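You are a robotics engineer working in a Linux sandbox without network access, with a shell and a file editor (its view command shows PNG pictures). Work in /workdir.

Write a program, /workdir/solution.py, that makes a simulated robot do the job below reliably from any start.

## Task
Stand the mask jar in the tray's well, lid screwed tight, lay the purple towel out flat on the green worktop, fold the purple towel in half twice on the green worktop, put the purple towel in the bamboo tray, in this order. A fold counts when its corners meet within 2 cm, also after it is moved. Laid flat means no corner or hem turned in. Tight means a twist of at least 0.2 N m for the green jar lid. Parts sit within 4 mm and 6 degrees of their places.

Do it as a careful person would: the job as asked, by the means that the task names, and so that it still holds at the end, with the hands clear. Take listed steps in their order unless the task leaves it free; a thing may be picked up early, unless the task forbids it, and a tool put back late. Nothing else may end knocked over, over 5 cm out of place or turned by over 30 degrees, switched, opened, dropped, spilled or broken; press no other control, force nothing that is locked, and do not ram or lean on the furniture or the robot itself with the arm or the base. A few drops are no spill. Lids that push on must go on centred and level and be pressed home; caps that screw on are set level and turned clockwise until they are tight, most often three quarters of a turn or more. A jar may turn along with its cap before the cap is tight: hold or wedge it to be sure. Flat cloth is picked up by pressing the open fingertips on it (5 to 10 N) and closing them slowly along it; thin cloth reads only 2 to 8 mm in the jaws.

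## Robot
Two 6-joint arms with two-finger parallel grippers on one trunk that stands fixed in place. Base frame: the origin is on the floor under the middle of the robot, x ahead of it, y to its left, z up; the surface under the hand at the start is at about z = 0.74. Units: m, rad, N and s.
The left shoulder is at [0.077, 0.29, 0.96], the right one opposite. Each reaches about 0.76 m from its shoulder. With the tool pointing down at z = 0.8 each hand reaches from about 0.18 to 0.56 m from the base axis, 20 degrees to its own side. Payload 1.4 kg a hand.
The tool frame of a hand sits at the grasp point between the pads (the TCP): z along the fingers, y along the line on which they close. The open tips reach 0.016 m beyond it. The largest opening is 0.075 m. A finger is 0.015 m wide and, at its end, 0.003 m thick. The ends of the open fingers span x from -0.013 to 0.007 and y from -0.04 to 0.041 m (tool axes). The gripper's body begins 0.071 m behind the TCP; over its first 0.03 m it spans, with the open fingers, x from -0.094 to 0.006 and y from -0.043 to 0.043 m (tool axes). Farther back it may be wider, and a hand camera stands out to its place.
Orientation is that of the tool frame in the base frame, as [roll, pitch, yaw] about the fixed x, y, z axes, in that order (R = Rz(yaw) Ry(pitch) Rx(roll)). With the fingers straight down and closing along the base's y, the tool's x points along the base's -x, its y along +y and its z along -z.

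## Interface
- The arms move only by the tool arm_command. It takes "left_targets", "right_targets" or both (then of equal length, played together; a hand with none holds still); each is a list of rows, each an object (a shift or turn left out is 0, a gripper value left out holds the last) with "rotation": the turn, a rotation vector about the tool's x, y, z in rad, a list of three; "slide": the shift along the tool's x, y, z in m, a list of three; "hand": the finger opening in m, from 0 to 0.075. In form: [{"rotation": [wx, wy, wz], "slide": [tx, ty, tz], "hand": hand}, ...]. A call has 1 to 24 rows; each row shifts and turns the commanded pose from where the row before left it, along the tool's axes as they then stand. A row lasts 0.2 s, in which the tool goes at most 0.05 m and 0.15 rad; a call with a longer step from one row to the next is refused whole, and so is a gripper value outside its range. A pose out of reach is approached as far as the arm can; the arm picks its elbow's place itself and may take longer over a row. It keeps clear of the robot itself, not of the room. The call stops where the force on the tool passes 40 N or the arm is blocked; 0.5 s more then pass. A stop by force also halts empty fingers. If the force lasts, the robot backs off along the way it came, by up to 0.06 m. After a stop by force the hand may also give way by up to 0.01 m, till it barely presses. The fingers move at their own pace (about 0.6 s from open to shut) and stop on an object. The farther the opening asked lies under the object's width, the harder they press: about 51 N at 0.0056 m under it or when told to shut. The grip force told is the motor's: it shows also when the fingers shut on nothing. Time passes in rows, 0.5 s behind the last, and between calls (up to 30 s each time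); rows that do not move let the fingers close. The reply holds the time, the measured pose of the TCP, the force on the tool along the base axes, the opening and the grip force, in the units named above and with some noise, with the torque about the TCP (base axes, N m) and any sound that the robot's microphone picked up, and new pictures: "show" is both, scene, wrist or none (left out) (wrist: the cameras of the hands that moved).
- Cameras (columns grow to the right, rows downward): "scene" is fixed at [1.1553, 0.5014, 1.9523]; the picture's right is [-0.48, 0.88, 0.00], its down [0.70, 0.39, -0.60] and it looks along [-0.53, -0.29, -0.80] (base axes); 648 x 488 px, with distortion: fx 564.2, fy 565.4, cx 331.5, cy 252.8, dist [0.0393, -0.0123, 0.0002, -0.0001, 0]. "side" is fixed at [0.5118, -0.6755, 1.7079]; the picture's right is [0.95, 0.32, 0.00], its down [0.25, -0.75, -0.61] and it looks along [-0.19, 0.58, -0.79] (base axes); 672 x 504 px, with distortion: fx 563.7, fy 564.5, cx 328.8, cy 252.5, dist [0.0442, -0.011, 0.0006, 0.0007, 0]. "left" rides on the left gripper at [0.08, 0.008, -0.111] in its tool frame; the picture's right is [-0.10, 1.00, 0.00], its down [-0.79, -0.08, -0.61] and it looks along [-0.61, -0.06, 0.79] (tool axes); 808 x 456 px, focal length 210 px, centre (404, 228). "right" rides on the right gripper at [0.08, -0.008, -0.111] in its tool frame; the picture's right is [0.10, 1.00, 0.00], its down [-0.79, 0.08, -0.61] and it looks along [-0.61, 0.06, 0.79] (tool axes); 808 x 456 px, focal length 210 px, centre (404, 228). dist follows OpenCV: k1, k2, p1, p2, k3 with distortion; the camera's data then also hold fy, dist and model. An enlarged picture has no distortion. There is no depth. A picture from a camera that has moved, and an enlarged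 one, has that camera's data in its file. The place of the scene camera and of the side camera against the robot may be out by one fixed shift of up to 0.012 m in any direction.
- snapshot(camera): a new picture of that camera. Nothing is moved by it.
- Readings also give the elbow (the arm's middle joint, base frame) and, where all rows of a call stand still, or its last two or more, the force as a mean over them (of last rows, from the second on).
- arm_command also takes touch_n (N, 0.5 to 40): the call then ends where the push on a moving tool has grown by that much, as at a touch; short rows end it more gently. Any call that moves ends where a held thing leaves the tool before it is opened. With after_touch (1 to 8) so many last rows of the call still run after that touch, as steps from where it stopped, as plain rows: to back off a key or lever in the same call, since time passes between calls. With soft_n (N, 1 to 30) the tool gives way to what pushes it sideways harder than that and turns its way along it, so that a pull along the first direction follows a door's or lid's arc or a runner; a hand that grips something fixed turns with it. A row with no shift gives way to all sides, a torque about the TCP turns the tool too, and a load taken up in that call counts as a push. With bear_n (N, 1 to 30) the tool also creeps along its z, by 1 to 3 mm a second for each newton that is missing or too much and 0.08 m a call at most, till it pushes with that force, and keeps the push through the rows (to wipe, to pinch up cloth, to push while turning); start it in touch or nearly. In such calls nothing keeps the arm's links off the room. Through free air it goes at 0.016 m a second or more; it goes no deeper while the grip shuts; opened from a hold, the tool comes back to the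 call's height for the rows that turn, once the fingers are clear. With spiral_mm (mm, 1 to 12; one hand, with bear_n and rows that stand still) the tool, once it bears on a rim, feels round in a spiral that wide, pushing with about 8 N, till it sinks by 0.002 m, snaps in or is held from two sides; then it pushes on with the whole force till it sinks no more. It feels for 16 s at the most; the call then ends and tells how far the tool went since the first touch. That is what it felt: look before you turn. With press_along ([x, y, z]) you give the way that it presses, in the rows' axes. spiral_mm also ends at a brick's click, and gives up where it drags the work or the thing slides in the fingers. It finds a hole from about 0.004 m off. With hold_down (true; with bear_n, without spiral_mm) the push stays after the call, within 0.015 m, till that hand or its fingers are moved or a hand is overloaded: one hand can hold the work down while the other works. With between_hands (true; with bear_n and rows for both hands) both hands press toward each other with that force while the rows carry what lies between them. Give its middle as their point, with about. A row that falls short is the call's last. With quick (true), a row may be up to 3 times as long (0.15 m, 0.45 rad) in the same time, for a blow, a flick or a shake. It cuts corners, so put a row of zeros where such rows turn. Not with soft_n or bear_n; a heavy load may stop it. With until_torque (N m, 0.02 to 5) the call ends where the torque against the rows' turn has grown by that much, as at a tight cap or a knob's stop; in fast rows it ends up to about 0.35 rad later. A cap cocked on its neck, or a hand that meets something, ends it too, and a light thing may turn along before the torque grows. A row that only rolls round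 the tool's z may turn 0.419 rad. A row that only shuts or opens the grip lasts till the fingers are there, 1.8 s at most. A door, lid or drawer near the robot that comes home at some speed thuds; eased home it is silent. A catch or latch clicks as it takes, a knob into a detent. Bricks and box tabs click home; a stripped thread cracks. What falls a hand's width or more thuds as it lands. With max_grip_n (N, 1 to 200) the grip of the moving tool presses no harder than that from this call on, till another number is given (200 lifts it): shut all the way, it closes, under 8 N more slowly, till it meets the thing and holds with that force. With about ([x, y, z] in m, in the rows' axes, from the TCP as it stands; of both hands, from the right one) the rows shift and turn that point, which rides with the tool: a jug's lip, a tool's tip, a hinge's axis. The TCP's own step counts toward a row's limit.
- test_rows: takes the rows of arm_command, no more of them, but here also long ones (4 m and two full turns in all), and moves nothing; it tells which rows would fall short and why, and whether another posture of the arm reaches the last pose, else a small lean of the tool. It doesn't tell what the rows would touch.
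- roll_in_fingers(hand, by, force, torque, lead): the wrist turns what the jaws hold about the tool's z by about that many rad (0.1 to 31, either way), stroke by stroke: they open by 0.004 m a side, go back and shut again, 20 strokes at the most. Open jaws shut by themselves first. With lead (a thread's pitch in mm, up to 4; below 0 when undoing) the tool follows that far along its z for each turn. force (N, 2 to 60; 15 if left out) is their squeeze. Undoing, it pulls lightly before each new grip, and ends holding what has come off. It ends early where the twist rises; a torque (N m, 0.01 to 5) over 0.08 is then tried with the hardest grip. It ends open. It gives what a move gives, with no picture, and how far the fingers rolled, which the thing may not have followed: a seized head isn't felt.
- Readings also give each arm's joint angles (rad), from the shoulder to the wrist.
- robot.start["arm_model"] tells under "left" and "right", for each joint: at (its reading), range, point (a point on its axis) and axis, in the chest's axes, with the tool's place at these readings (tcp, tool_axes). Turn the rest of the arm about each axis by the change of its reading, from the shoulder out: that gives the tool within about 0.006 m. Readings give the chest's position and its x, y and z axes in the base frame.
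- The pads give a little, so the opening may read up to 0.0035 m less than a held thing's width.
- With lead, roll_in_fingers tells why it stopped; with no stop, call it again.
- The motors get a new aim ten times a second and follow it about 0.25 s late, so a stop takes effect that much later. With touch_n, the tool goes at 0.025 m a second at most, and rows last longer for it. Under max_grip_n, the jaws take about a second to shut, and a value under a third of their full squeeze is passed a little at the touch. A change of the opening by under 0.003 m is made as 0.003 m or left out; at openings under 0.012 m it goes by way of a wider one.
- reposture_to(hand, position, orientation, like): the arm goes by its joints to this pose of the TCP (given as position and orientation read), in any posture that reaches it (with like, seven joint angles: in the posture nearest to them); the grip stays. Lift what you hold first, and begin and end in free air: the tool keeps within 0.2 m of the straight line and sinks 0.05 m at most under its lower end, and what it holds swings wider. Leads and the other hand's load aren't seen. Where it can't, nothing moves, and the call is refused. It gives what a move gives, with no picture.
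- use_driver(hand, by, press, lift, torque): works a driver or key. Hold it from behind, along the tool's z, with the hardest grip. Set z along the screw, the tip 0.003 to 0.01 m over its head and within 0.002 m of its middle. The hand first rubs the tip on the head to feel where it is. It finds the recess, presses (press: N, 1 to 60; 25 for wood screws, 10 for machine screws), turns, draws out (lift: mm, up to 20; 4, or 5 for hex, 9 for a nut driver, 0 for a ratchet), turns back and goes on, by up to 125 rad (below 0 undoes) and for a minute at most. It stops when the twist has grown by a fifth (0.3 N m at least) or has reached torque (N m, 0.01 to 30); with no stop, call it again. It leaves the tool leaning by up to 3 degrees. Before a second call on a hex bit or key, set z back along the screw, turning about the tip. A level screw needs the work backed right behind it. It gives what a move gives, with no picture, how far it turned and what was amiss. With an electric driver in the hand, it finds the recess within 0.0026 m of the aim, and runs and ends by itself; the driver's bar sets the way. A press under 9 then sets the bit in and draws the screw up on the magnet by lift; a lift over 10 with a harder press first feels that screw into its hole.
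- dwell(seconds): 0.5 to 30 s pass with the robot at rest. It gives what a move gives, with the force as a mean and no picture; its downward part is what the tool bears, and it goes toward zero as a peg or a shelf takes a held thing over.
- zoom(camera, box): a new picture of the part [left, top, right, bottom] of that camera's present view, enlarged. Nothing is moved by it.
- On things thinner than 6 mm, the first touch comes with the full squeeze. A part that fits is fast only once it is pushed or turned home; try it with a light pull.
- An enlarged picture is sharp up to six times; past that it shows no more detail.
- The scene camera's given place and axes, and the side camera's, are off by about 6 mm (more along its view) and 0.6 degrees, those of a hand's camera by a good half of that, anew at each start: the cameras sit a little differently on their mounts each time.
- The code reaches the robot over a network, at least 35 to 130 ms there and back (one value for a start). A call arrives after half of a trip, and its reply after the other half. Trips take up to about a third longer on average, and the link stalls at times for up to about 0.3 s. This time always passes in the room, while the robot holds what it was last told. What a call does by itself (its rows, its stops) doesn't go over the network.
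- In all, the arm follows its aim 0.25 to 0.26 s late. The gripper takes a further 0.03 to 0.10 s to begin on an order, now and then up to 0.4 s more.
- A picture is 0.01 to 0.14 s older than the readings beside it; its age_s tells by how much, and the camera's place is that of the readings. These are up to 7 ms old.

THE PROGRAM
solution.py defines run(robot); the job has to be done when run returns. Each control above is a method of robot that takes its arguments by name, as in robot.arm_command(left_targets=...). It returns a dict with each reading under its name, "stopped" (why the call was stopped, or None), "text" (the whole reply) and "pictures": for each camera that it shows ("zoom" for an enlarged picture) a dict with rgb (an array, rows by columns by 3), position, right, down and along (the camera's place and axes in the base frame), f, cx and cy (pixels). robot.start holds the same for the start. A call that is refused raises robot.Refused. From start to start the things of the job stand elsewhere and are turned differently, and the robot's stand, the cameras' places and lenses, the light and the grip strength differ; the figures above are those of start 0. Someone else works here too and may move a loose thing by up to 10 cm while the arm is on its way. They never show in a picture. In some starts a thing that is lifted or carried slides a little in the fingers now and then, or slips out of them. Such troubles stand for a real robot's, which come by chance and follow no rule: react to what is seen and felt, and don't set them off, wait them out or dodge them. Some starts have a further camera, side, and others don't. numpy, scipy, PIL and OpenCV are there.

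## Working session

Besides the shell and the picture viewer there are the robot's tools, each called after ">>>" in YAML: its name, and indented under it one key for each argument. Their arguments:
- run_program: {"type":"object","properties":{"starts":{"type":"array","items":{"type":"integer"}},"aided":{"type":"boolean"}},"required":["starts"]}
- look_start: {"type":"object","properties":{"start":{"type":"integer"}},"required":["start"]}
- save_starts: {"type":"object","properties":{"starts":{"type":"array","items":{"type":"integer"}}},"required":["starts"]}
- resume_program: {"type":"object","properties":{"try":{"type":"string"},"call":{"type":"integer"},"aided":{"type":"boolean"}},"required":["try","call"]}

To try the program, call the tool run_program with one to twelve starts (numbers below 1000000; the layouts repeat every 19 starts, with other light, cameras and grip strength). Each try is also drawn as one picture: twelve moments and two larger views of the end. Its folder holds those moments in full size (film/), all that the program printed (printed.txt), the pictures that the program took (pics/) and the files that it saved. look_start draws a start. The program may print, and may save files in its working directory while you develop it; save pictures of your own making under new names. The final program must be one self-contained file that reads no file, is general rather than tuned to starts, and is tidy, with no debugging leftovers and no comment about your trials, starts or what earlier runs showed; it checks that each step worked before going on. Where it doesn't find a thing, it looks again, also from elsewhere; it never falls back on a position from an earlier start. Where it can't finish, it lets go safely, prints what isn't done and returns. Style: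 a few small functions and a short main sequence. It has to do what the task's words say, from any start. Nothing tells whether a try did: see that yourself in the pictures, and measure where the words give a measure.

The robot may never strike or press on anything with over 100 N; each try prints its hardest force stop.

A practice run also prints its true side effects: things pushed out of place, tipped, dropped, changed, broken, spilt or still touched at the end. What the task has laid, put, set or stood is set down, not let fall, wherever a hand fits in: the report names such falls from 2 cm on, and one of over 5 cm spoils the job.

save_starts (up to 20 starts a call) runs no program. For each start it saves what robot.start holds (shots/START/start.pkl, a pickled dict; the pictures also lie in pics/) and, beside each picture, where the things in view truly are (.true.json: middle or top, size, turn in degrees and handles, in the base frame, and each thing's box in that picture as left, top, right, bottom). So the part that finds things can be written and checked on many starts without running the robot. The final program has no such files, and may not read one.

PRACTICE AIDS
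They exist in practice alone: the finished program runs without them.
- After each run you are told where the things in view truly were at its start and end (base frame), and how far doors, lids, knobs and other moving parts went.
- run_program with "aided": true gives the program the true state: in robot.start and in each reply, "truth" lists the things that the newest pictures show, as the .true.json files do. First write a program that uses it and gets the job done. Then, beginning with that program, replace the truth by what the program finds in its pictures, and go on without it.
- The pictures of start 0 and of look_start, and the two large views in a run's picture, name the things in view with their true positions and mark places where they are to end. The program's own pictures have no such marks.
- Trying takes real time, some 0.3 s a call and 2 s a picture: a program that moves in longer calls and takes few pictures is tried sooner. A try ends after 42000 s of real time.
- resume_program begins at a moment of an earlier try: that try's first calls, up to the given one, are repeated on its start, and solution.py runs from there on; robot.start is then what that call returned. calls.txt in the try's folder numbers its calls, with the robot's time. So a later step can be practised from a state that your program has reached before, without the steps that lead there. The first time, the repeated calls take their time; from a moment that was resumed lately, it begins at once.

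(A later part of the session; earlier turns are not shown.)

View /workdir/pics/m.png

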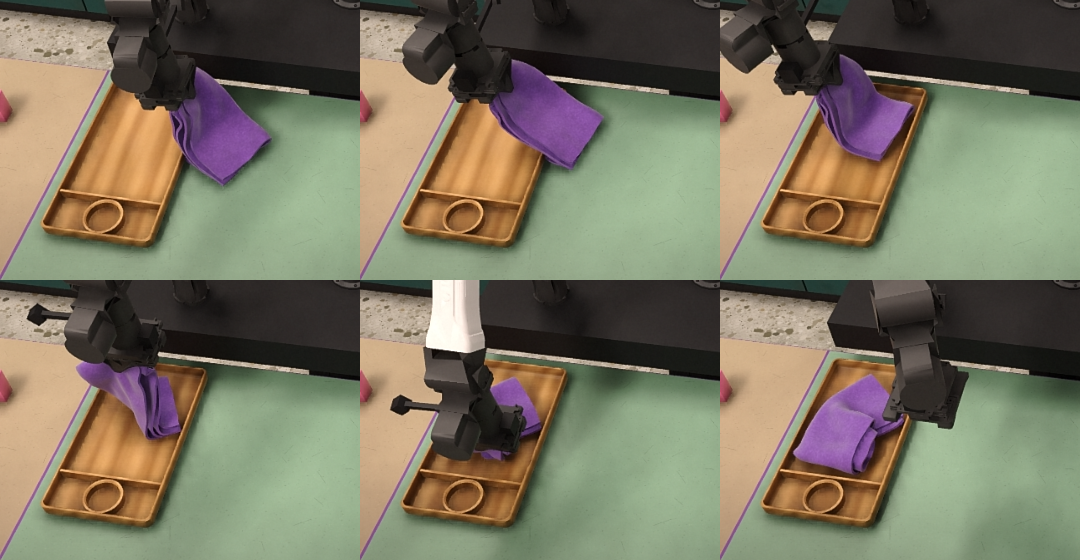

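```bash
cd /workdir/dev && cat parts/a_motion.py
```

```text
"""Close the mask jar and stand it in the tray's well; spread the towel, fold it twice and lay it in the tray."""
import cv2
import numpy as np
from scipy import ndimage
from scipy.optimize import least_squares
from scipy.spatial.transform import Rotation

TOP = 0.74                      # height of the worktop
TIP = 0.016                     # how far the fingertips reach beyond the TCP
OPEN = 0.075
JOINTS = [0, 1, 3, 4, 5, 6]     # the readings that belong to real joints
STRAIGHTEST = 0.55              # the least elbow reading that is used
UP = np.array([0.0, 0.0, 1.0])


class Failed(Exception):
    """A step could not be done."""


# ---------------------------------------------------------------- geometry

def turn(vector):
    return cv2.Rodrigues(np.asarray(vector, float))[0]


def turn_between(first, second):
    return Rotation.from_matrix(second @ first.T).as_rotvec()


def facing(yaw=0.0, pitch=0.0, roll=0.0):
    """Fingers down, the camera looking toward yaw; pitch swings the fingertips that way."""
    return turn([0, 0, yaw]) @ turn([0, -pitch, 0]) @ turn([roll, 0, 0]) @ np.diag([-1.0, 1.0, -1.0])


def at(point, height):
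    """The place that lies by height over the worktop at a point of it."""
    return np.array([point[0], point[1], TOP + height])


def norm(vector):
    return np.linalg.norm(vector, axis=-1)


def unit(vector):
    return vector / np.maximum(norm(vector), 1e-9)[..., None]


def heading(vector):
    return np.arctan2(vector[1], vector[0])


def toward(angle):
    return np.array([np.cos(angle), np.sin(angle)])


def wrap(angle):
    return (angle + np.pi) % (2 * np.pi) - np.pi


def square_up(matrix):
    u, _, v = np.linalg.svd(matrix)
    return u @ v


# ---------------------------------------------------------------- arms

class Arm:
    """One arm's kinematics, with the errors of its readings: joint zeros, base place and tilt, camera mount."""

    def __init__(self, side, start):
        model = start["arm_model"][side]
        chest = np.array(start["chest position"])
        self.side, self.sign = side, 1 if side == "left" else -1
        self.zero = np.array(model["at"])[JOINTS]
        self.limits = np.array(model["range"])[JOINTS]
        self.points = np.array(model["point"])[JOINTS] + chest
        self.axes = unit(np.array(model["axis"])[JOINTS])
        self.tool = np.array(model["tcp"]) + chest, square_up(np.array(model["tool_axes"]).T)
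        self.errors = np.zeros(17)
        self.read(start)
        self.aim = self.measured

    def read(self, reply):
        self.reply = reply
        self.joints = np.array(reply[self.side + "_joint angles"])[JOINTS]
        self.measured = (np.array(reply[self.side + "_position"]),
                         Rotation.from_euler("xyz", reply[self.side + "_orientation"]).as_matrix())
        self.gap = reply[self.side + "_finger_gap"]

    def chain(self, joints):
        axes, shift, points, ways = np.eye(3), np.zeros(3), [], []
        for point, axis, angle in zip(self.points, self.axes, joints - self.zero):
            points.append(axes @ point + shift)
            ways.append(axes @ axis)
            step = turn(axis * angle)
            shift, axes = shift + axes @ (point - step @ point), axes @ step
        return axes @ self.tool[0] + shift, axes @ self.tool[1], np.array(points), np.array(ways)

    def corrected(self, joints, place, axes, errors, mount=False):
        """Where a frame that rides on the hand truly is, given where it was read."""
        read, true = self.chain(joints), self.chain(joints + errors[:6])
        place, axes = read[1].T @ (place - read[0]), read[1].T @ axes
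        if mount:
            place, axes = place + errors[11:14], turn(errors[14:17]) @ axes
        tilt = turn([*errors[9:11], 0])
        place = true[0] + true[1] @ place - self.points[0]
        return self.points[0] + errors[6:9] + tilt @ place, tilt @ true[1] @ axes

    @property
    def pose(self):
        return self.corrected(self.joints, *self.measured, self.errors)

    def solve(self, place, axes):
        """The joint readings at which the tool truly has this pose, or None where it is out of reach."""
        tilt = turn([*self.errors[9:11], 0])
        place, axes = self.points[0] + tilt.T @ (place - self.points[0] - self.errors[6:9]), tilt.T @ axes
        wrist = place - 0.044 * axes[:, 0] - 0.186 * axes[:, 2] - self.points[0]
        swing = heading(wrist)
        x, y, z = (turn([0, 0, -swing]) @ axes).T
        joints = np.array([-self.sign * swing, 0.5, 1.5, 1.0 - np.arctan2(z[0], -z[2]),
                           np.pi / 2 - self.sign * np.arcsin(z[1]), self.sign * np.arctan2(-x[1], y[1])])
        for _ in range(30):
            now, now_axes, points, ways = self.chain(joints)
            miss = np.r_[place - now, turn_between(now_axes, axes)]
            if norm(miss) < 1e-5:
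                joints = joints - self.errors[:6]
                inside = (joints > self.limits[:, 0] + 0.04) & (joints < self.limits[:, 1] - 0.04)
                return joints if inside.all() and joints[2] > STRAIGHTEST else None
            slope = np.c_[np.cross(ways, now - points), ways].T
            step = np.linalg.solve(slope.T @ slope + 1e-6 * np.eye(6), slope.T @ miss)
            joints = joints + step * min(1.0, 0.4 / abs(step).max())
        return None

    def reaches(self, *poses):
        return all(self.solve(*pose) is not None for pose in poses)

    def lean(self, place, axes):
        """The axes with the fingertips swung outward no more than it takes to reach the place."""
        across = np.cross(unit((place - self.points[0]) * [1, 1, 0]), UP)
        for angle in np.arange(0, 1.5, 0.04):
            if self.reaches((place, turn(angle * across) @ axes)):
                return turn(angle * across) @ axes
        raise Failed(f"the {self.side} hand can't reach {np.round(place, 2)}")

    def rows_to(self, poses):
        """The rows that lead the commanded pose through these true poses, and the pose at which they leave it."""
        rows, aim = [], self.aim
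        for place, axes in poses:
            goal = self.chain(self.solve(place, self.lean(place, axes)))[:2]
            rows.append({"slide": (aim[1].T @ (goal[0] - aim[0])).tolist(),
                         "rotation": (aim[1].T @ turn_between(aim[1], goal[1])).tolist()})
            aim = goal
        return rows, aim

    @property
    def aimed(self):
        return self.corrected(self.joints, *self.aim, self.errors)

    def give(self, place, force):
        """How far below a surface the soft arm has to be aimed to press on it with this force."""
        return force * norm(np.array(place[:2]) - self.points[1, :2]) ** 2 / 60


def blend(first, second, share):
    return first[0] + share * (second[0] - first[0]), turn(share * turn_between(first[1], second[1])) @ first[1]


def fill_in(paths, step):
    """The arms' paths with poses put between, so that they keep pace and no row is longer than step."""
    poses, last = {arm: [] for arm in paths}, {arm: arm.aimed for arm in paths}
    for goals in zip(*paths.values()):
        goals = dict(zip(paths, goals))
        count = max(max(norm(goal[0] - last[arm][0]), norm(turn_between(last[arm][1], goal[1])) * 0.27) / step
                    for arm, goal in goals.items())
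        count = max(1, int(np.ceil(count)))
        for arm, goal in goals.items():
            poses[arm] += [blend(last[arm], goal, (i + 1) / count) for i in range(count)]
        last = goals
    return poses


class Body:
    """The robot, moved in true poses."""

    def __init__(self, robot):
        self.robot = robot
        self.left, self.right = self.arms = Arm("left", robot.start), Arm("right", robot.start)
        self.reply = robot.start

    def other(self, arm):
        return self.right if arm is self.left else self.left

    def take(self, reply):
        self.reply = reply
        for arm in self.arms:
            arm.read(reply)
        return reply

    def send(self, rows, **options):
        """Plays rows for one or both arms; gives why they were cut short, or None."""
        for first in range(0, max(map(len, rows.values())), 24):
            targets = {arm.side + "_targets": part[first:first + 24] for arm, part in rows.items()}
            reply = self.take(self.robot.arm_command(**targets, **options))
            if reply["stopped"] or "approached as far as" in reply["text"]:
                for arm in rows:
                    arm.aim = arm.measured
                return reply["stopped"] or "out of reach"
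        return None

    def move(self, paths, step=0.035, hand=None, rest=1, **options):
        """Takes the arms through their poses together. hand: an opening, or those at the start and the end."""
        for _ in range(6):
            plans = {arm: arm.rows_to(poses) for arm, poses in fill_in(paths, step).items()}
            if all(norm(row["slide"]) < 0.049 and norm(row["rotation"]) < 0.148 for rows, _ in plans.values() for row in rows):
                break
            step *= 0.8
        else:
            raise Failed("no smooth path was found")
        for arm, (rows, aim) in plans.items():
            arm.aim = aim
            if hand is not None:
                for row, opening in zip(rows, np.linspace(*np.broadcast_to(hand, 2), len(rows) + 1)[1:]):
                    row["hand"] = float(opening)
        return self.send({arm: rows + [{}] * rest for arm, (rows, _) in plans.items()}, **options)

    def go(self, arm, *poses, **options):
        return self.move({arm: poses}, **options)

    def grip(self, arms, opening, force=200):
        return self.send({arm: [{"hand": opening}] for arm in arms}, max_grip_n=force)
```

```bash
cd /workdir/dev && cat parts/b_vision.py
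```

```text
# ---------------------------------------------------------------- pictures

HAND_OUTLINE = np.array([[-0.34, -0.21], [0.36, -0.21], [0.93, 0.36], [0.7, 0.9], [0.5, 1.2], [-0.5, 1.2],
                         [-0.75, 0.8], [-0.96, 0.34]])       # where a hand's camera sees its own gripper


def chroma(rgb, blur=0.8):
    """Log ratios of green to red and to blue: they hardly change with shade."""
    logs = np.log(cv2.GaussianBlur(rgb.astype(np.float32), (0, 0), blur) + 8)
    return logs[..., 1:2] - logs[..., 0::2]


def worktop_colour(pictures):
    """The commonest bright pale green, as chroma."""
    colours = np.concatenate([chroma(p["rgb"])[p["rgb"][..., 1] > 80][::5] for p in pictures])
    counts, reds, blues = np.histogram2d(*colours.T, bins=30, range=[[0.08, 0.38], [0.04, 0.28]])
    red, blue = np.unravel_index(ndimage.gaussian_filter(counts, 1).argmax(), counts.shape)
    return np.median(colours[norm(colours - [reds[red], blues[blue]]) < 0.06], axis=0)


class View:
    """A picture with its camera's true pose."""

    def __init__(self, picture, colour, arm=None):
        self.rgb, self.arm = picture["rgb"], arm
        self.focal = np.array([picture["f"], picture.get("fy", picture["f"])])
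        self.centre = np.array([picture["cx"], picture["cy"]]) - 0.5
        self.dist = picture.get("dist")
        self.given = (np.array(picture["position"], float),
                      square_up(np.c_[picture["right"], picture["down"], picture["along"]]))
        self.joints = arm.joints if arm else None
        self.place, self.axes = self.posed(arm.errors) if arm else self.given
        self.colour = colour

    def posed(self, errors):
        return self.arm.corrected(self.joints, *self.given, errors, mount=True)

    @property
    def tint(self):
        """Chroma against the worktop's."""
        return chroma(self.rgb) - self.colour

    def pixels(self, points):
        seen = (np.asarray(points, float) - self.place) @ self.axes
        flat = seen[..., :2] / np.maximum(seen[..., 2:], 1e-3)
        if self.dist is not None:
            square = np.minimum((flat ** 2).sum(-1, keepdims=True), 1.5)
            flat = flat * (1 + self.dist[0] * square + self.dist[1] * square ** 2)
        return self.centre + self.focal * flat

    def rays(self, pixels):
        flat = bent = (np.asarray(pixels, float) - self.centre) / self.focal
        for _ in range(0 if self.dist is None else 4):
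            square = (flat ** 2).sum(-1, keepdims=True)
            flat = bent / (1 + self.dist[0] * square + self.dist[1] * square ** 2)
        return np.concatenate([flat, np.ones_like(flat[..., :1])], -1) @ self.axes.T

    def ground(self, pixels, height=0.0):
        rays = self.rays(pixels)
        return self.place[:2] + rays[..., :2] * (TOP + height - self.place[2]) / rays[..., 2:]

    def beside_hand(self):
        mask = np.ones(self.rgb.shape[:2], np.uint8)
        if self.arm:
            cv2.fillPoly(mask, [np.round(self.centre + self.focal * HAND_OUTLINE).astype(np.int32)], 0)
        return mask

    def clear(self):
        """Where the picture shows something other than the black parts of the robot."""
        dark = cv2.GaussianBlur(self.rgb, (0, 0), 1).max(2) < 95
        dark &= norm(self.tint + self.colour) < 0.25
        dark = cv2.morphologyEx(dark.astype(np.uint8), cv2.MORPH_OPEN, np.ones((3, 3)))
        return cv2.dilate(dark, np.ones((5, 5))) == 0


def sample(image, pixels, outside=0.0):
    return ndimage.map_coordinates(image.astype(np.float32), [pixels[..., 1], pixels[..., 0]], order=1, cval=outside)


class Grid:
    """A map of the worktop's plane as an array: rows along x, columns along y."""

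    def __init__(self, low=(0.05, -0.65), high=(1.0, 0.7), cell=0.002):
        self.low, self.cell = np.array(low), cell
        self.shape = tuple(np.ceil((np.array(high) - low) / cell).astype(int))
        self.points = self.place(np.moveaxis(np.indices(self.shape), 0, -1))

    def place(self, index):
        return self.low + self.cell * np.asarray(index)

    def index(self, place):
        return (np.asarray(place)[..., :2] - self.low) / self.cell

    def read(self, image, places):
        return sample(image, self.index(places)[..., ::-1])

    def warp(self, view, image, height=0.0):
        pixels = view.pixels(np.dstack([self.points, np.full(self.shape, TOP + height)])).astype(np.float32)
        return cv2.remap(image.astype(np.float32), pixels, None, cv2.INTER_LINEAR)

    def share(self, views, test, height=0.0):
        """For each cell, the share of the views that see it in which it passes the test, and their number."""
        passed, seen = np.zeros(self.shape), np.zeros(self.shape)
        for view in views:
            clear = view.clear()
            passed += self.warp(view, test(view) & clear, height)
            seen += self.warp(view, clear, height)
        return passed / np.maximum(seen, 0.5), seen


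def is_worktop(view):
    return norm(view.tint) < 0.09


def largest(mask):
    labels, count = ndimage.label(mask)
    return labels == 1 + np.argmax(np.bincount(labels.ravel())[1:]) if count else mask


def steepest(image, points, normals, reach, width=2.0):
    """Along each normal, where the image rises most: that pixel, the rise, and the values before and after it."""
    steps = np.arange(-reach - width, reach + width + 0.01, 0.5)
    values = sample(image, points[:, None] + normals[:, None] * steps[:, None], np.nan)
    span = int(4 * width)
    rise = np.nan_to_num(values[:, span:] - values[:, :-span], nan=-1e3)
    best, rows = rise.argmax(1), np.arange(len(points))
    near = np.clip(best[:, None] + np.arange(-4, 5), 0, rise.shape[1] - 1)
    weight = np.maximum(rise[rows[:, None], near] - 0.6 * rise[rows, best, None], 1e-9)
    offset = -reach + 0.5 * (weight * near).sum(1) / weight.sum(1)
    inside = (best > 0) & (best < rise.shape[1] - 1) & (rise.min(1) > -1e3)
    return points + normals * offset[:, None], np.where(inside, rise[rows, best], 0.0)


def pixel_normals(view, points, along, across):
    """The pixels of points on a line, and unit normals to it in the picture on the side of across."""
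    pixels = view.pixels(points)
    normals = unit(view.pixels(points + 1e-3 * along) - pixels)[:, ::-1] * [1, -1]
    side = np.sign(((view.pixels(points + 1e-3 * across) - pixels) * normals).sum(1))
    return pixels, normals * side[:, None]


# ---------------------------------------------------------------- calibration

SURVEY = [((0.28, 0.28, 0.98), (0.0, 0.0, 0.0)), ((0.38, 0.15, 0.96), (-0.4, 0.0, 0.0)),
          ((0.46, 0.24, 0.92), (-0.9, 0.0, 0.0)), ((0.47, 0.32, 0.97), (-0.1, 0.2, 0.0)),
          ((0.38, 0.33, 0.95), (0.7, 0.0, 0.0)), ((0.36, 0.22, 0.93), (0.3, 0.35, 0.2)),
          ((0.30, 0.16, 0.93), (-0.1, 0.0, -0.25)), ((0.36, 0.25, 1.0), (-0.3, 0.0, 0.0))]
FINGERTIPS = np.array([[0.0042, -0.0395, 0.016], [0.0045, 0.0391, 0.016]])   # as the camera sees the open fingers' ends
ERROR_SIZES = np.r_[[0.007] * 3, [0.05] * 3, [0.015] * 3, [0.01] * 2, [0.005] * 3, [0.005] * 3]
PLAY = np.r_[[0.0015] * 3, [0.0004] * 3]


class Worktop:
    """The worktop's rectangle: its turn, and how far its near, far, right and left edges lie from the origin."""

    def __init__(self, numbers):
        self.numbers = np.array(numbers, float)
        self.near, self.far, self.right, self.left = numbers[1:]
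        self.axes = turn([0, 0, numbers[0]])

    def edge(self, which, shares):
        """Points along one edge, its direction, and the way inward."""
        across, along = (0, 1) if which < 2 else (1, 0)
        low, high = self.numbers[1 + 2 * along:3 + 2 * along]
        points = (self.numbers[1 + which] * self.axes[:, across] + TOP * UP
                  + np.outer(low + shares * (high - low), self.axes[:, along]))
        return points, self.axes[:, along], self.axes[:, across] * (-1) ** which

    def room(self, places):
        """How far places lie inside the edges."""
        local = np.asarray(places)[..., :2] @ self.axes[:2, :2]
        return np.minimum(local - [self.near, self.right], [self.far, self.left] - local).min(-1)


def rough_worktop(views):
    grid = Grid(cell=0.004)
    green = grid.share(views, is_worktop)[0] > 0.4
    green = largest(ndimage.binary_opening(green, iterations=2))
    if green.sum() * grid.cell ** 2 < 0.2:
        raise Failed("the green worktop was not found")
    places = grid.points[green]
    angle = (np.radians(cv2.minAreaRect(places.astype(np.float32))[2]) + np.pi / 4) % (np.pi / 2) - np.pi / 4
    local = places @ turn([0, 0, angle])[:2, :2]
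    return Worktop(np.r_[angle, np.percentile(local, [0.1, 99.9], axis=0).T.ravel()])


def worktop_edges(views, worktop, reach):
    """Rows of view, edge and the ray in the camera's axes, for the points at which the views show an edge."""
    found = []
    for number, view in enumerate(views):
        green = cv2.GaussianBlur(view.rgb.astype(np.float32) @ np.float32([-0.6, 1, -0.4]), (0, 0), 0.7)
        clear, plain = view.clear() & (view.beside_hand() > 0), is_worktop(view)
        for which in range(4):
            points, along, inward = worktop.edge(which, np.linspace(0.03, 0.97, 50))
            pixels, normals = pixel_normals(view, points, along, inward)
            pixels, rise = steepest(green, pixels, normals, reach)
            good = (rise > 10) & (sample(plain, pixels + 4 * normals) > 0.9) & (sample(clear, pixels - 3 * normals) > 0.9)
            rays = view.rays(pixels[good]) @ view.axes
            found.append(np.c_[np.tile([number, which], (len(rays), 1)), rays])
    return np.concatenate(found)


def shared_features(views):
    """Rows of two views and the rays, in their cameras' axes, to a feature that both show."""
    sift, matcher = cv2.SIFT_create(700, contrastThreshold=0.015, enable_precise_upscale=True), cv2.BFMatcher()
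    marks, rays, found = [], [], []
    for view in views:
        mask = view.beside_hand() & view.clear()
        keys, mark = sift.detectAndCompute(cv2.cvtColor(view.rgb, cv2.COLOR_RGB2GRAY), mask)
        marks.append(mark)
        rays.append(view.rays(np.reshape([key.pt for key in keys], (-1, 2))) @ view.axes)
    for i in range(len(views)):
        for j in range(i):
            if min(len(rays[i]), len(rays[j])) > 10:
                pairs = sorted((a.distance / (b.distance + 1e-6), a.queryIdx, a.trainIdx)
                               for a, b in matcher.knnMatch(marks[i], marks[j], k=2))
                found += [np.r_[i, j, rays[i][a], rays[j][b]] for ratio, a, b in pairs[:80] if ratio < 0.72]
    return np.array(found)


def seen_fingertips(views):
    """The rays, in the camera's axes, to the ends of the open fingers, which stay put while all else moves."""
    image = np.median([view.rgb[185:245, 320:490].max(2) for view in views], axis=0).astype(np.float32)
    image = cv2.resize(image, None, fx=4, fy=4, interpolation=cv2.INTER_CUBIC)
    dark = image < (np.percentile(image, 3) + np.median(image)) / 2
    tips = []
    for first in (0, 340):
        rows, columns = np.nonzero(largest(dark[:, first:first + 340]))
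        end = rows < rows.min() + 8
        tips.append([320 + (first + columns[end].mean() - 1.5) / 4, 185 + (rows.min() - 2) / 4])
    return (np.array(tips) - views[0].centre) / views[0].focal


def calibrate(arms, views):
    """Fits the arms' errors, so that all views agree on their features and on a level, square worktop."""
    pairs = shared_features(views)
    first, second = pairs[:, :2].astype(int).T
    owner = [arms.index(view.arm) for view in views]
    tips = [seen_fingertips([view for view in views if view.arm is arm]) for arm in arms]
    sizes = np.r_[ERROR_SIZES, ERROR_SIZES, np.ones(5), np.tile(PLAY, len(views))]
    focal, edges = views[0].focal[0], np.zeros((0, 5))

    def cameras(x):
        poses = [view.posed(x[17 * k:17 * k + 17]) for view, k in zip(views, owner)]
        return np.array([pose[0] for pose in poses]), np.array([pose[1] for pose in poses])

    def tip_misses(x):
        misses = []
        for k, arm in enumerate(arms):
            view, errors = views[owner.index(k)], x[17 * k:17 * k + 17]
            tool, camera = arm.corrected(view.joints, *arm.chain(view.joints)[:2], errors), view.posed(errors)
            seen = (tool[0] + FINGERTIPS @ tool[1].T - camera[0]) @ camera[1]
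            misses.append((seen[:, :2] / seen[:, 2:] - tips[k]).ravel() * focal)
        return np.concatenate(misses)

    def misses(x, places, axes):
        play = x[39:].reshape(-1, 6)
        places, axes = places + play[:, 3:], Rotation.from_rotvec(play[:, :3]).as_matrix() @ axes
        a, b = np.einsum("nij,nj->ni", axes[first], pairs[:, 2:5]), np.einsum("nij,nj->ni", axes[second], pairs[:, 5:])
        base = places[first] - places[second]
        across_a, across_b = np.cross(base, a), np.cross(base, b)
        features = (across_a * b).sum(1) / np.hypot(norm(across_a), norm(across_b) + 1e-9)
        number, which = edges[:, :2].astype(int).T
        lines = [Worktop(x[34:39]).edge(k, np.zeros(1)) for k in range(4)]
        point, along = np.array([line[0][0] for line in lines]), np.array([line[1] for line in lines])
        plane = np.einsum("nji,nj->ni", axes[number], np.cross(point[which] - places[number], along[which]))
        return focal * np.r_[features, (plane * edges[:, 2:]).sum(1) / norm(plane[:, :2])]

    def adjust(x, scales):
        for scale in scales:
            posed, nudges = cameras(x), 1e-6 * np.eye(len(x))
            now, tip = misses(x, *posed), tip_misses(x)
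            slope = np.stack([misses(x + d, *(cameras(x + d) if k < 34 else posed)) - now
                              for k, d in enumerate(nudges)], 1) / 1e-6
            tip_slope = np.stack([tip_misses(x + d) - tip if k < 34 else 0 * tip for k, d in enumerate(nudges)], 1) / 1e-6
            weight = 0.5 * scale ** 2 / (scale ** 2 + now ** 2) ** 2
            tip_weight = 4 / (1 + (tip / 10) ** 2)
            prior = np.where(sizes < 1, sizes ** -2, 0)
            x = x - np.linalg.solve((slope.T * weight) @ slope + (tip_slope.T * tip_weight) @ tip_slope + np.diag(prior + 10),
                                    slope.T @ (weight * now) + tip_slope.T @ (tip_weight * tip) + prior * x)
        for k, arm in enumerate(arms):
            arm.errors = x[17 * k:17 * k + 17]
        for view, play in zip(views, x[39:].reshape(-1, 6)):
            place, axes = view.posed(view.arm.errors)
            view.place, view.axes = place + play[3:], turn(play[:3]) @ axes
        return x, now

    x, _ = adjust(np.zeros(len(sizes)), (25, 15, 8, 4, 2, 1, 1))
    x[34:39] = rough_worktop(views).numbers
    for reach, scales in ((14, (6, 3, 2)), (5, (1.5, 1, 0.7, 0.7))):
        edges = worktop_edges(views, Worktop(x[34:39]), reach)
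        x, left = adjust(x, scales)
    if (abs(left[:len(pairs)]) < 1).sum() < 200 or (abs(left[len(pairs):]) < 1).sum() < 150:
        raise Failed("the hands' cameras could not be calibrated")
    return Worktop(x[34:39])


def survey(body):
    """Looks round with both hands, calibrates them, and gives the views."""
    replies = []
    for (x, y, z), (yaw, pitch, roll) in SURVEY:
        body.move({arm: [(np.array([x, arm.sign * y, z]), facing(arm.sign * yaw, pitch, arm.sign * roll))]
                   for arm in body.arms}, rest=2, hand=OPEN, show="wrist")
        replies.append(body.reply)
    views = []
    for arm in body.arms:
        arm.colour = worktop_colour([reply["pictures"][arm.side] for reply in replies])
        for reply in replies:
            arm.read(reply)
            views.append(View(reply["pictures"][arm.side], arm.colour, arm))
    body.worktop = calibrate(body.arms, views)
    return views


def look(body, arm, points=None):
    """A new view of a hand's camera; with points, enlarged to the part that holds them."""
    if points is None:
        return View(body.robot.snapshot(camera=arm.side)["pictures"][arm.side], arm.colour, arm)
    whole = look(body, arm)
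    pixels, size = whole.pixels(points), np.array(whole.rgb.shape[1::-1])
    half = np.clip((np.ptp(pixels, axis=0) / size).max(), 1 / 6, 1) * size / 2
    middle = np.clip((pixels.min(0) + pixels.max(0)) / 2, half, size - half)
    box = [int(round(edge)) for edge in (*(middle - half), *(middle + half))]
    return View(body.robot.zoom(camera=arm.side, box=box)["pictures"]["zoom"], arm.colour, arm)
```

```bash
cd /workdir/dev && cat harness.py && cat build.py && cat sd.sh && cat mc.py && ls
```

```text
import pickle, os, time
np.set_printoptions(suppress=True, precision=1, linewidth=200)
OUT = open('dev.txt', 'w')
def say(*a):
    print(*a, file=OUT, flush=True)
class Counting:
    def __init__(s, r): s.r = r; s.n = 0; s.truth = {}; s.note(r.start)
    def note(s, reply):
        for t in reply.get('truth') or []: s.truth[t['name']] = t
    def __getattr__(s, k):
        f = getattr(s.r, k)
        if k in ('start', 'Refused'): return f
        def g(**kw):
            s.n += 1; reply = f(**kw); s.note(reply)
            odd = [l[:300] for l in reply['text'].split('\n') if not l.startswith(('left_', 'right_', 'chest', 't:', 'left joints allow', 'right joints allow', 'stops so far', 'picture'))]
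            if odd and k not in ('snapshot', 'zoom', 'test_rows'): say('  !', s.n, k, odd)
            return reply
        return g
def save_state(b, **extra):
    st = dict(arms=[{k: v for k, v in a.__dict__.items() if k != 'reply'} for a in b.arms], top=b.worktop.numbers, n=b.robot.n, truth=b.robot.truth,
              extra={**getattr(b, 'extra', {}), **extra}, model=b.start0)
    b.extra = st['extra']
    pickle.dump(st, open(f'state_{b.robot.n}.pkl', 'wb')); say('STATE saved at call', b.robot.n)
def begin(robot, state=None):
    r = Counting(robot)
    if state is None:
        b = Body(r); b.start0 = {k: v for k, v in robot.start.items() if k != 'pictures'}; b.views = survey(b)
        T = r.truth; c = T.get('green worktop', {}).get('top'); w = b.worktop
        b.extra = {}
        if c:
            mid = np.array([w.far - .305 - .003, (w.left + w.right) / 2 + .001]); b.extra['gauge'] = (np.array(c[:2]), mid, w.numbers[0])
        save_state(b); return b
    st = pickle.load(open(state, 'rb')); b = Body.__new__(Body); b.robot = r; r.n = st['n']; r.truth = {**st['truth'], **r.truth}
    b.left, b.right = b.arms = Arm.__new__(Arm), Arm.__new__(Arm)
    for a, d in zip(b.arms, st['arms']): a.__dict__.update(d)
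    b.worktop = Worktop(st['top']); b.extra = st['extra']; b.start0 = st['model']; b.reply = robot.start
    if 'left_position' in robot.start: b.take(robot.start)
    return b
def mine(b, p):
    c, mid, yaw = b.extra['gauge']; p = np.array(p, float); out = p.copy()
    out[..., :2] = (p[..., :2] - c + mid) @ turn([0, 0, yaw])[:2, :2].T; return out
def true_of(b, name, key='centre'): return mine(b, b.robot.truth[name][key])
def keep(name, v):
    d = dict(rgb=v.rgb, focal=v.focal, centre=v.centre, dist=v.dist, place=v.place, axes=v.axes, colour=v.colour, arm=v.arm.side if v.arm else None)
    pickle.dump(d, open(name + '.view', 'wb'))
def tell(b, arm, tag=''):
    r = b.reply; s = arm.side
    say(b.robot.n, tag, 't', r['t'], 'p', (arm.pose[0] - TOP * UP) * 1e3, 'F', r.get(s + '_mean force', r[s + '_wrist_force']), 'Tq', r[s + '_wrist_torque'], 'gap', r[s + '_finger_gap'], r[s + '_grip_force'], 'miss', (arm.measured[0] - arm.aim[0]) * 1e3)
def box(c,r,h): return np.array([[c[0]+i*r,c[1]+j*r,TOP+k*h] for i in(-1,1) for j in(-1,1) for k in(0,1)])
def towel(b,tag=''):
    t=b.robot.truth['purple towel'];c=mine(b,t['own_corners'])
    say('   towel',tag,((c-TOP*UP)*1e3).round().astype(int).tolist(),'top',round(t['top_z']-TOP,3),'open',t['lies_open'],'sides',norm(c-np.roll(c,-1,0))*1e3,{k:v for k,v in t.items() if k not in('name','centre','corners','top_z','own_corners','lies_open','box')})
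    return c
def shot(b,name,cam='scene'):
    r=b.robot.snapshot(camera=cam);cv2.imwrite(name+'.png',r['pictures'][cam]['rgb'][...,::-1])
def pinch0(b,spots,opening=.04,depth=.004,rows=5):
    b.move({a:[(at(p,.06),F)] for a,(p,F) in spots.items()},hand=opening,rest=0)
    b.move({a:[(at(p,.03),F),(at(p,depth),F)] for a,(p,F) in spots.items()},rest=2,step=.015)
    for a in spots: tell(b,a,'pressed')
    b.send({a:[{'hand':h} for h in np.linspace(opening,0,rows+1)[1:].tolist()]+[{}] for a in spots},show='wrist')
    for a in spots: tell(b,a,'shut')
def depth(a,p,force): return force*norm(np.array(p[:2])-a.points[1][:2])**2/60
def pinch1(b,spots,opening=.05,force=8,layers=1,grip=30,above=.06):
    h=.018+.003*layers
    b.move({a:[(at(p,above),F)] for a,(p,F) in spots.items()},hand=opening,rest=0)
    b.move({a:[(at(p,h+.012),F),(at(p,h-depth(a,p,force)),F)] for a,(p,F) in spots.items()},rest=1,step=.015)
    for a in spots: tell(b,a,'pressed')
    b.send({a:[{'hand':0},{}] for a in spots},max_grip_n=grip)
    for a in spots: tell(b,a,'shut')
def fold1(b,c):
    L,R=b.arms;far={R:c[1,:2],L:c[2,:2]}
    P={a:far[a]+[-.033,-a.sign*.014] for a in b.arms}
    F=lambda a:facing(-a.sign*np.pi/2)
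    pinch1(b,{a:(P[a],F(a)) for a in b.arms},opening=.045)
    yc=(P[L][1]+P[R][1])/2
    def both(*path,**k): return b.move({a:[(at([x if x else P[a][0],yc+a.sign*.208 if x else P[a][1]],h),F(a)) for x,h in path] for a in b.arms},**k)
    both((0,.04),(.48,.2),(.52,.31),step=.03,rest=2)
    both((.44,.26),(.31,.13),step=.03,rest=1);shot(b,'f1a');c=towel(b)
    free={R:c[0,:2],L:c[3,:2]}
    def fin(*path,**k): return b.move({a:[(at(free[a]+[dx,-a.sign*.011],h),F(a)) for dx,h in path] for a in b.arms},**k)
    fin((-.11,.105),(-.065,.06),(-.048,.035),(-.048,.012),step=.02);shot(b,'f1b');towel(b);tell(b,L);tell(b,R)
    fin((-.014,.012),step=.006,hand=(.004,.07));tell(b,L);tell(b,R)
    fin((-.014,.06),(-.06,.16));shot(b,'f1c');return towel(b,'FOLD1')
def spread(c): return "spread %.0f"%(max(norm(c[i,:2]-c[j,:2]) for i in range(4) for j in range(i))*1e3)
def purple(v): return norm(v.tint-[-.54,-.78])<.35
def rect_of(b,views,h=.008):
    g=Grid();m=largest(g.share(views,lambda v:purple(v)&(v.beside_hand()>0),h)[0]>.3)
    r=cv2.minAreaRect((g.points[m]*1e3).astype(np.float32));p=cv2.boxPoints(r)/1e3
    say('rect',(p*1e3).round().tolist());return p
def scoop_pose(arm,point,way,tilt,h,opening=OPEN,flip=1):
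    F=facing(heading(way)-flip*np.pi/2,0,flip*tilt)
    low=-np.sign(F[2,1])
    return at(point,h)-F@[0,low*(opening/2+.003),TIP],F
def crease_pose(pin,way,gap,tilt,h,flip=1):
    F=facing(heading(way)-flip*np.pi/2,0,flip*tilt)
    return at(pin,h)-F@[0,flip*(gap/2+.0015),TIP],F
def crease_grip(b,arm,e,way,D=.05,t0=.15,t1=.15,force=7,flip=1,n=14):
    pin=e+D*way;h=.012-depth(arm,pin,force)
    b.go(arm,crease_pose(pin,way,OPEN,t0,.07,flip),hand=OPEN,rest=0)
    b.go(arm,crease_pose(pin,way,OPEN,t0,.035,flip),crease_pose(pin,way,OPEN,t0,h,flip),step=.012);tell(b,arm,'pressed')
    gaps=np.linspace(OPEN,.018,n+1)[1:]
    rows,arm.aim=arm.rows_to([crease_pose(pin,way,g,t,h,flip) for g,t in zip(gaps,np.linspace(t0,t1,n+1)[1:])])
    for r,g in zip(rows,gaps): r['hand']=float(g)
    b.send({arm:rows});tell(b,arm,'narrow')
    b.send({arm:[{'hand':0},{}]},max_grip_n=30);tell(b,arm,'shut')
def pattern(b,u,tag=''):
    t=b.robot.truth['purple towel'];c=mine(b,t['own_corners']);d=(c[:,:2]-c[:,:2].mean(0))*1e3;u=toward(u)
    say('   ',tag,'at',(c.mean(0)[:2]*1e3).round(),'along',(d@u).round(),'across',(d@[-u[1],u[0]]).round(),'z',((c[:,2]-TOP)*1e3).round(),spread(c),'top',round(t['top_z']-TOP,3))
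    return c
import sys,glob
src=''.join(open(f).read() for f in sorted(glob.glob('/workdir/dev/parts/*.py')))
open('/workdir/dev/lib.py','w').write(src)
if len(sys.argv)>1:
    open('/workdir/solution.py','w').write(src+''.join(open('/workdir/dev/'+f).read() for f in sys.argv[1:] if f!='final'))
sed 's/Tq \[[^]]*\]//; s/ top [0-9.]*//; s/ {}//' /workdir/runs/$1/dev.txt | cut -c1-220
import sys
from util import *
run=sys.argv[1];cols=int(sys.argv[2]);l,t,r,b=map(int,sys.argv[3].split(','));ims=[]
for n in sys.argv[4:]:
    i=cv2.imread(f'/workdir/runs/{run}/{n}.png')[t:b,l:r,::-1];ims.append(i)
montage(ims,cols,'/workdir/pics/m.png')
ba.py
build.py
cal1.py
cal2.py
cal3.py
col.py
exp1.py
exp10.py
exp11.py
exp12.py
exp13.py
exp14.py
exp15.py
exp16.py
exp17.py
exp18.py
exp19.py
exp2.py
exp20.py
exp21.py
exp22.py
exp23.py
exp24.py
exp25.py
exp26.py
exp27.py
exp28.py
exp3.py
exp4.py
exp5.py
exp6.py
exp7.py
exp8.py
exp9.py
fit1.py
fit2.py
fit3.py
free_ba.py
harness.py
kin.py
lib.py
mc.py
mv.py
ov.py
parts
r2.py
reach.py
sd.sh
tcal.py
tik.py
tips.py
util.py
v1.py
v2.py
v3.py
```

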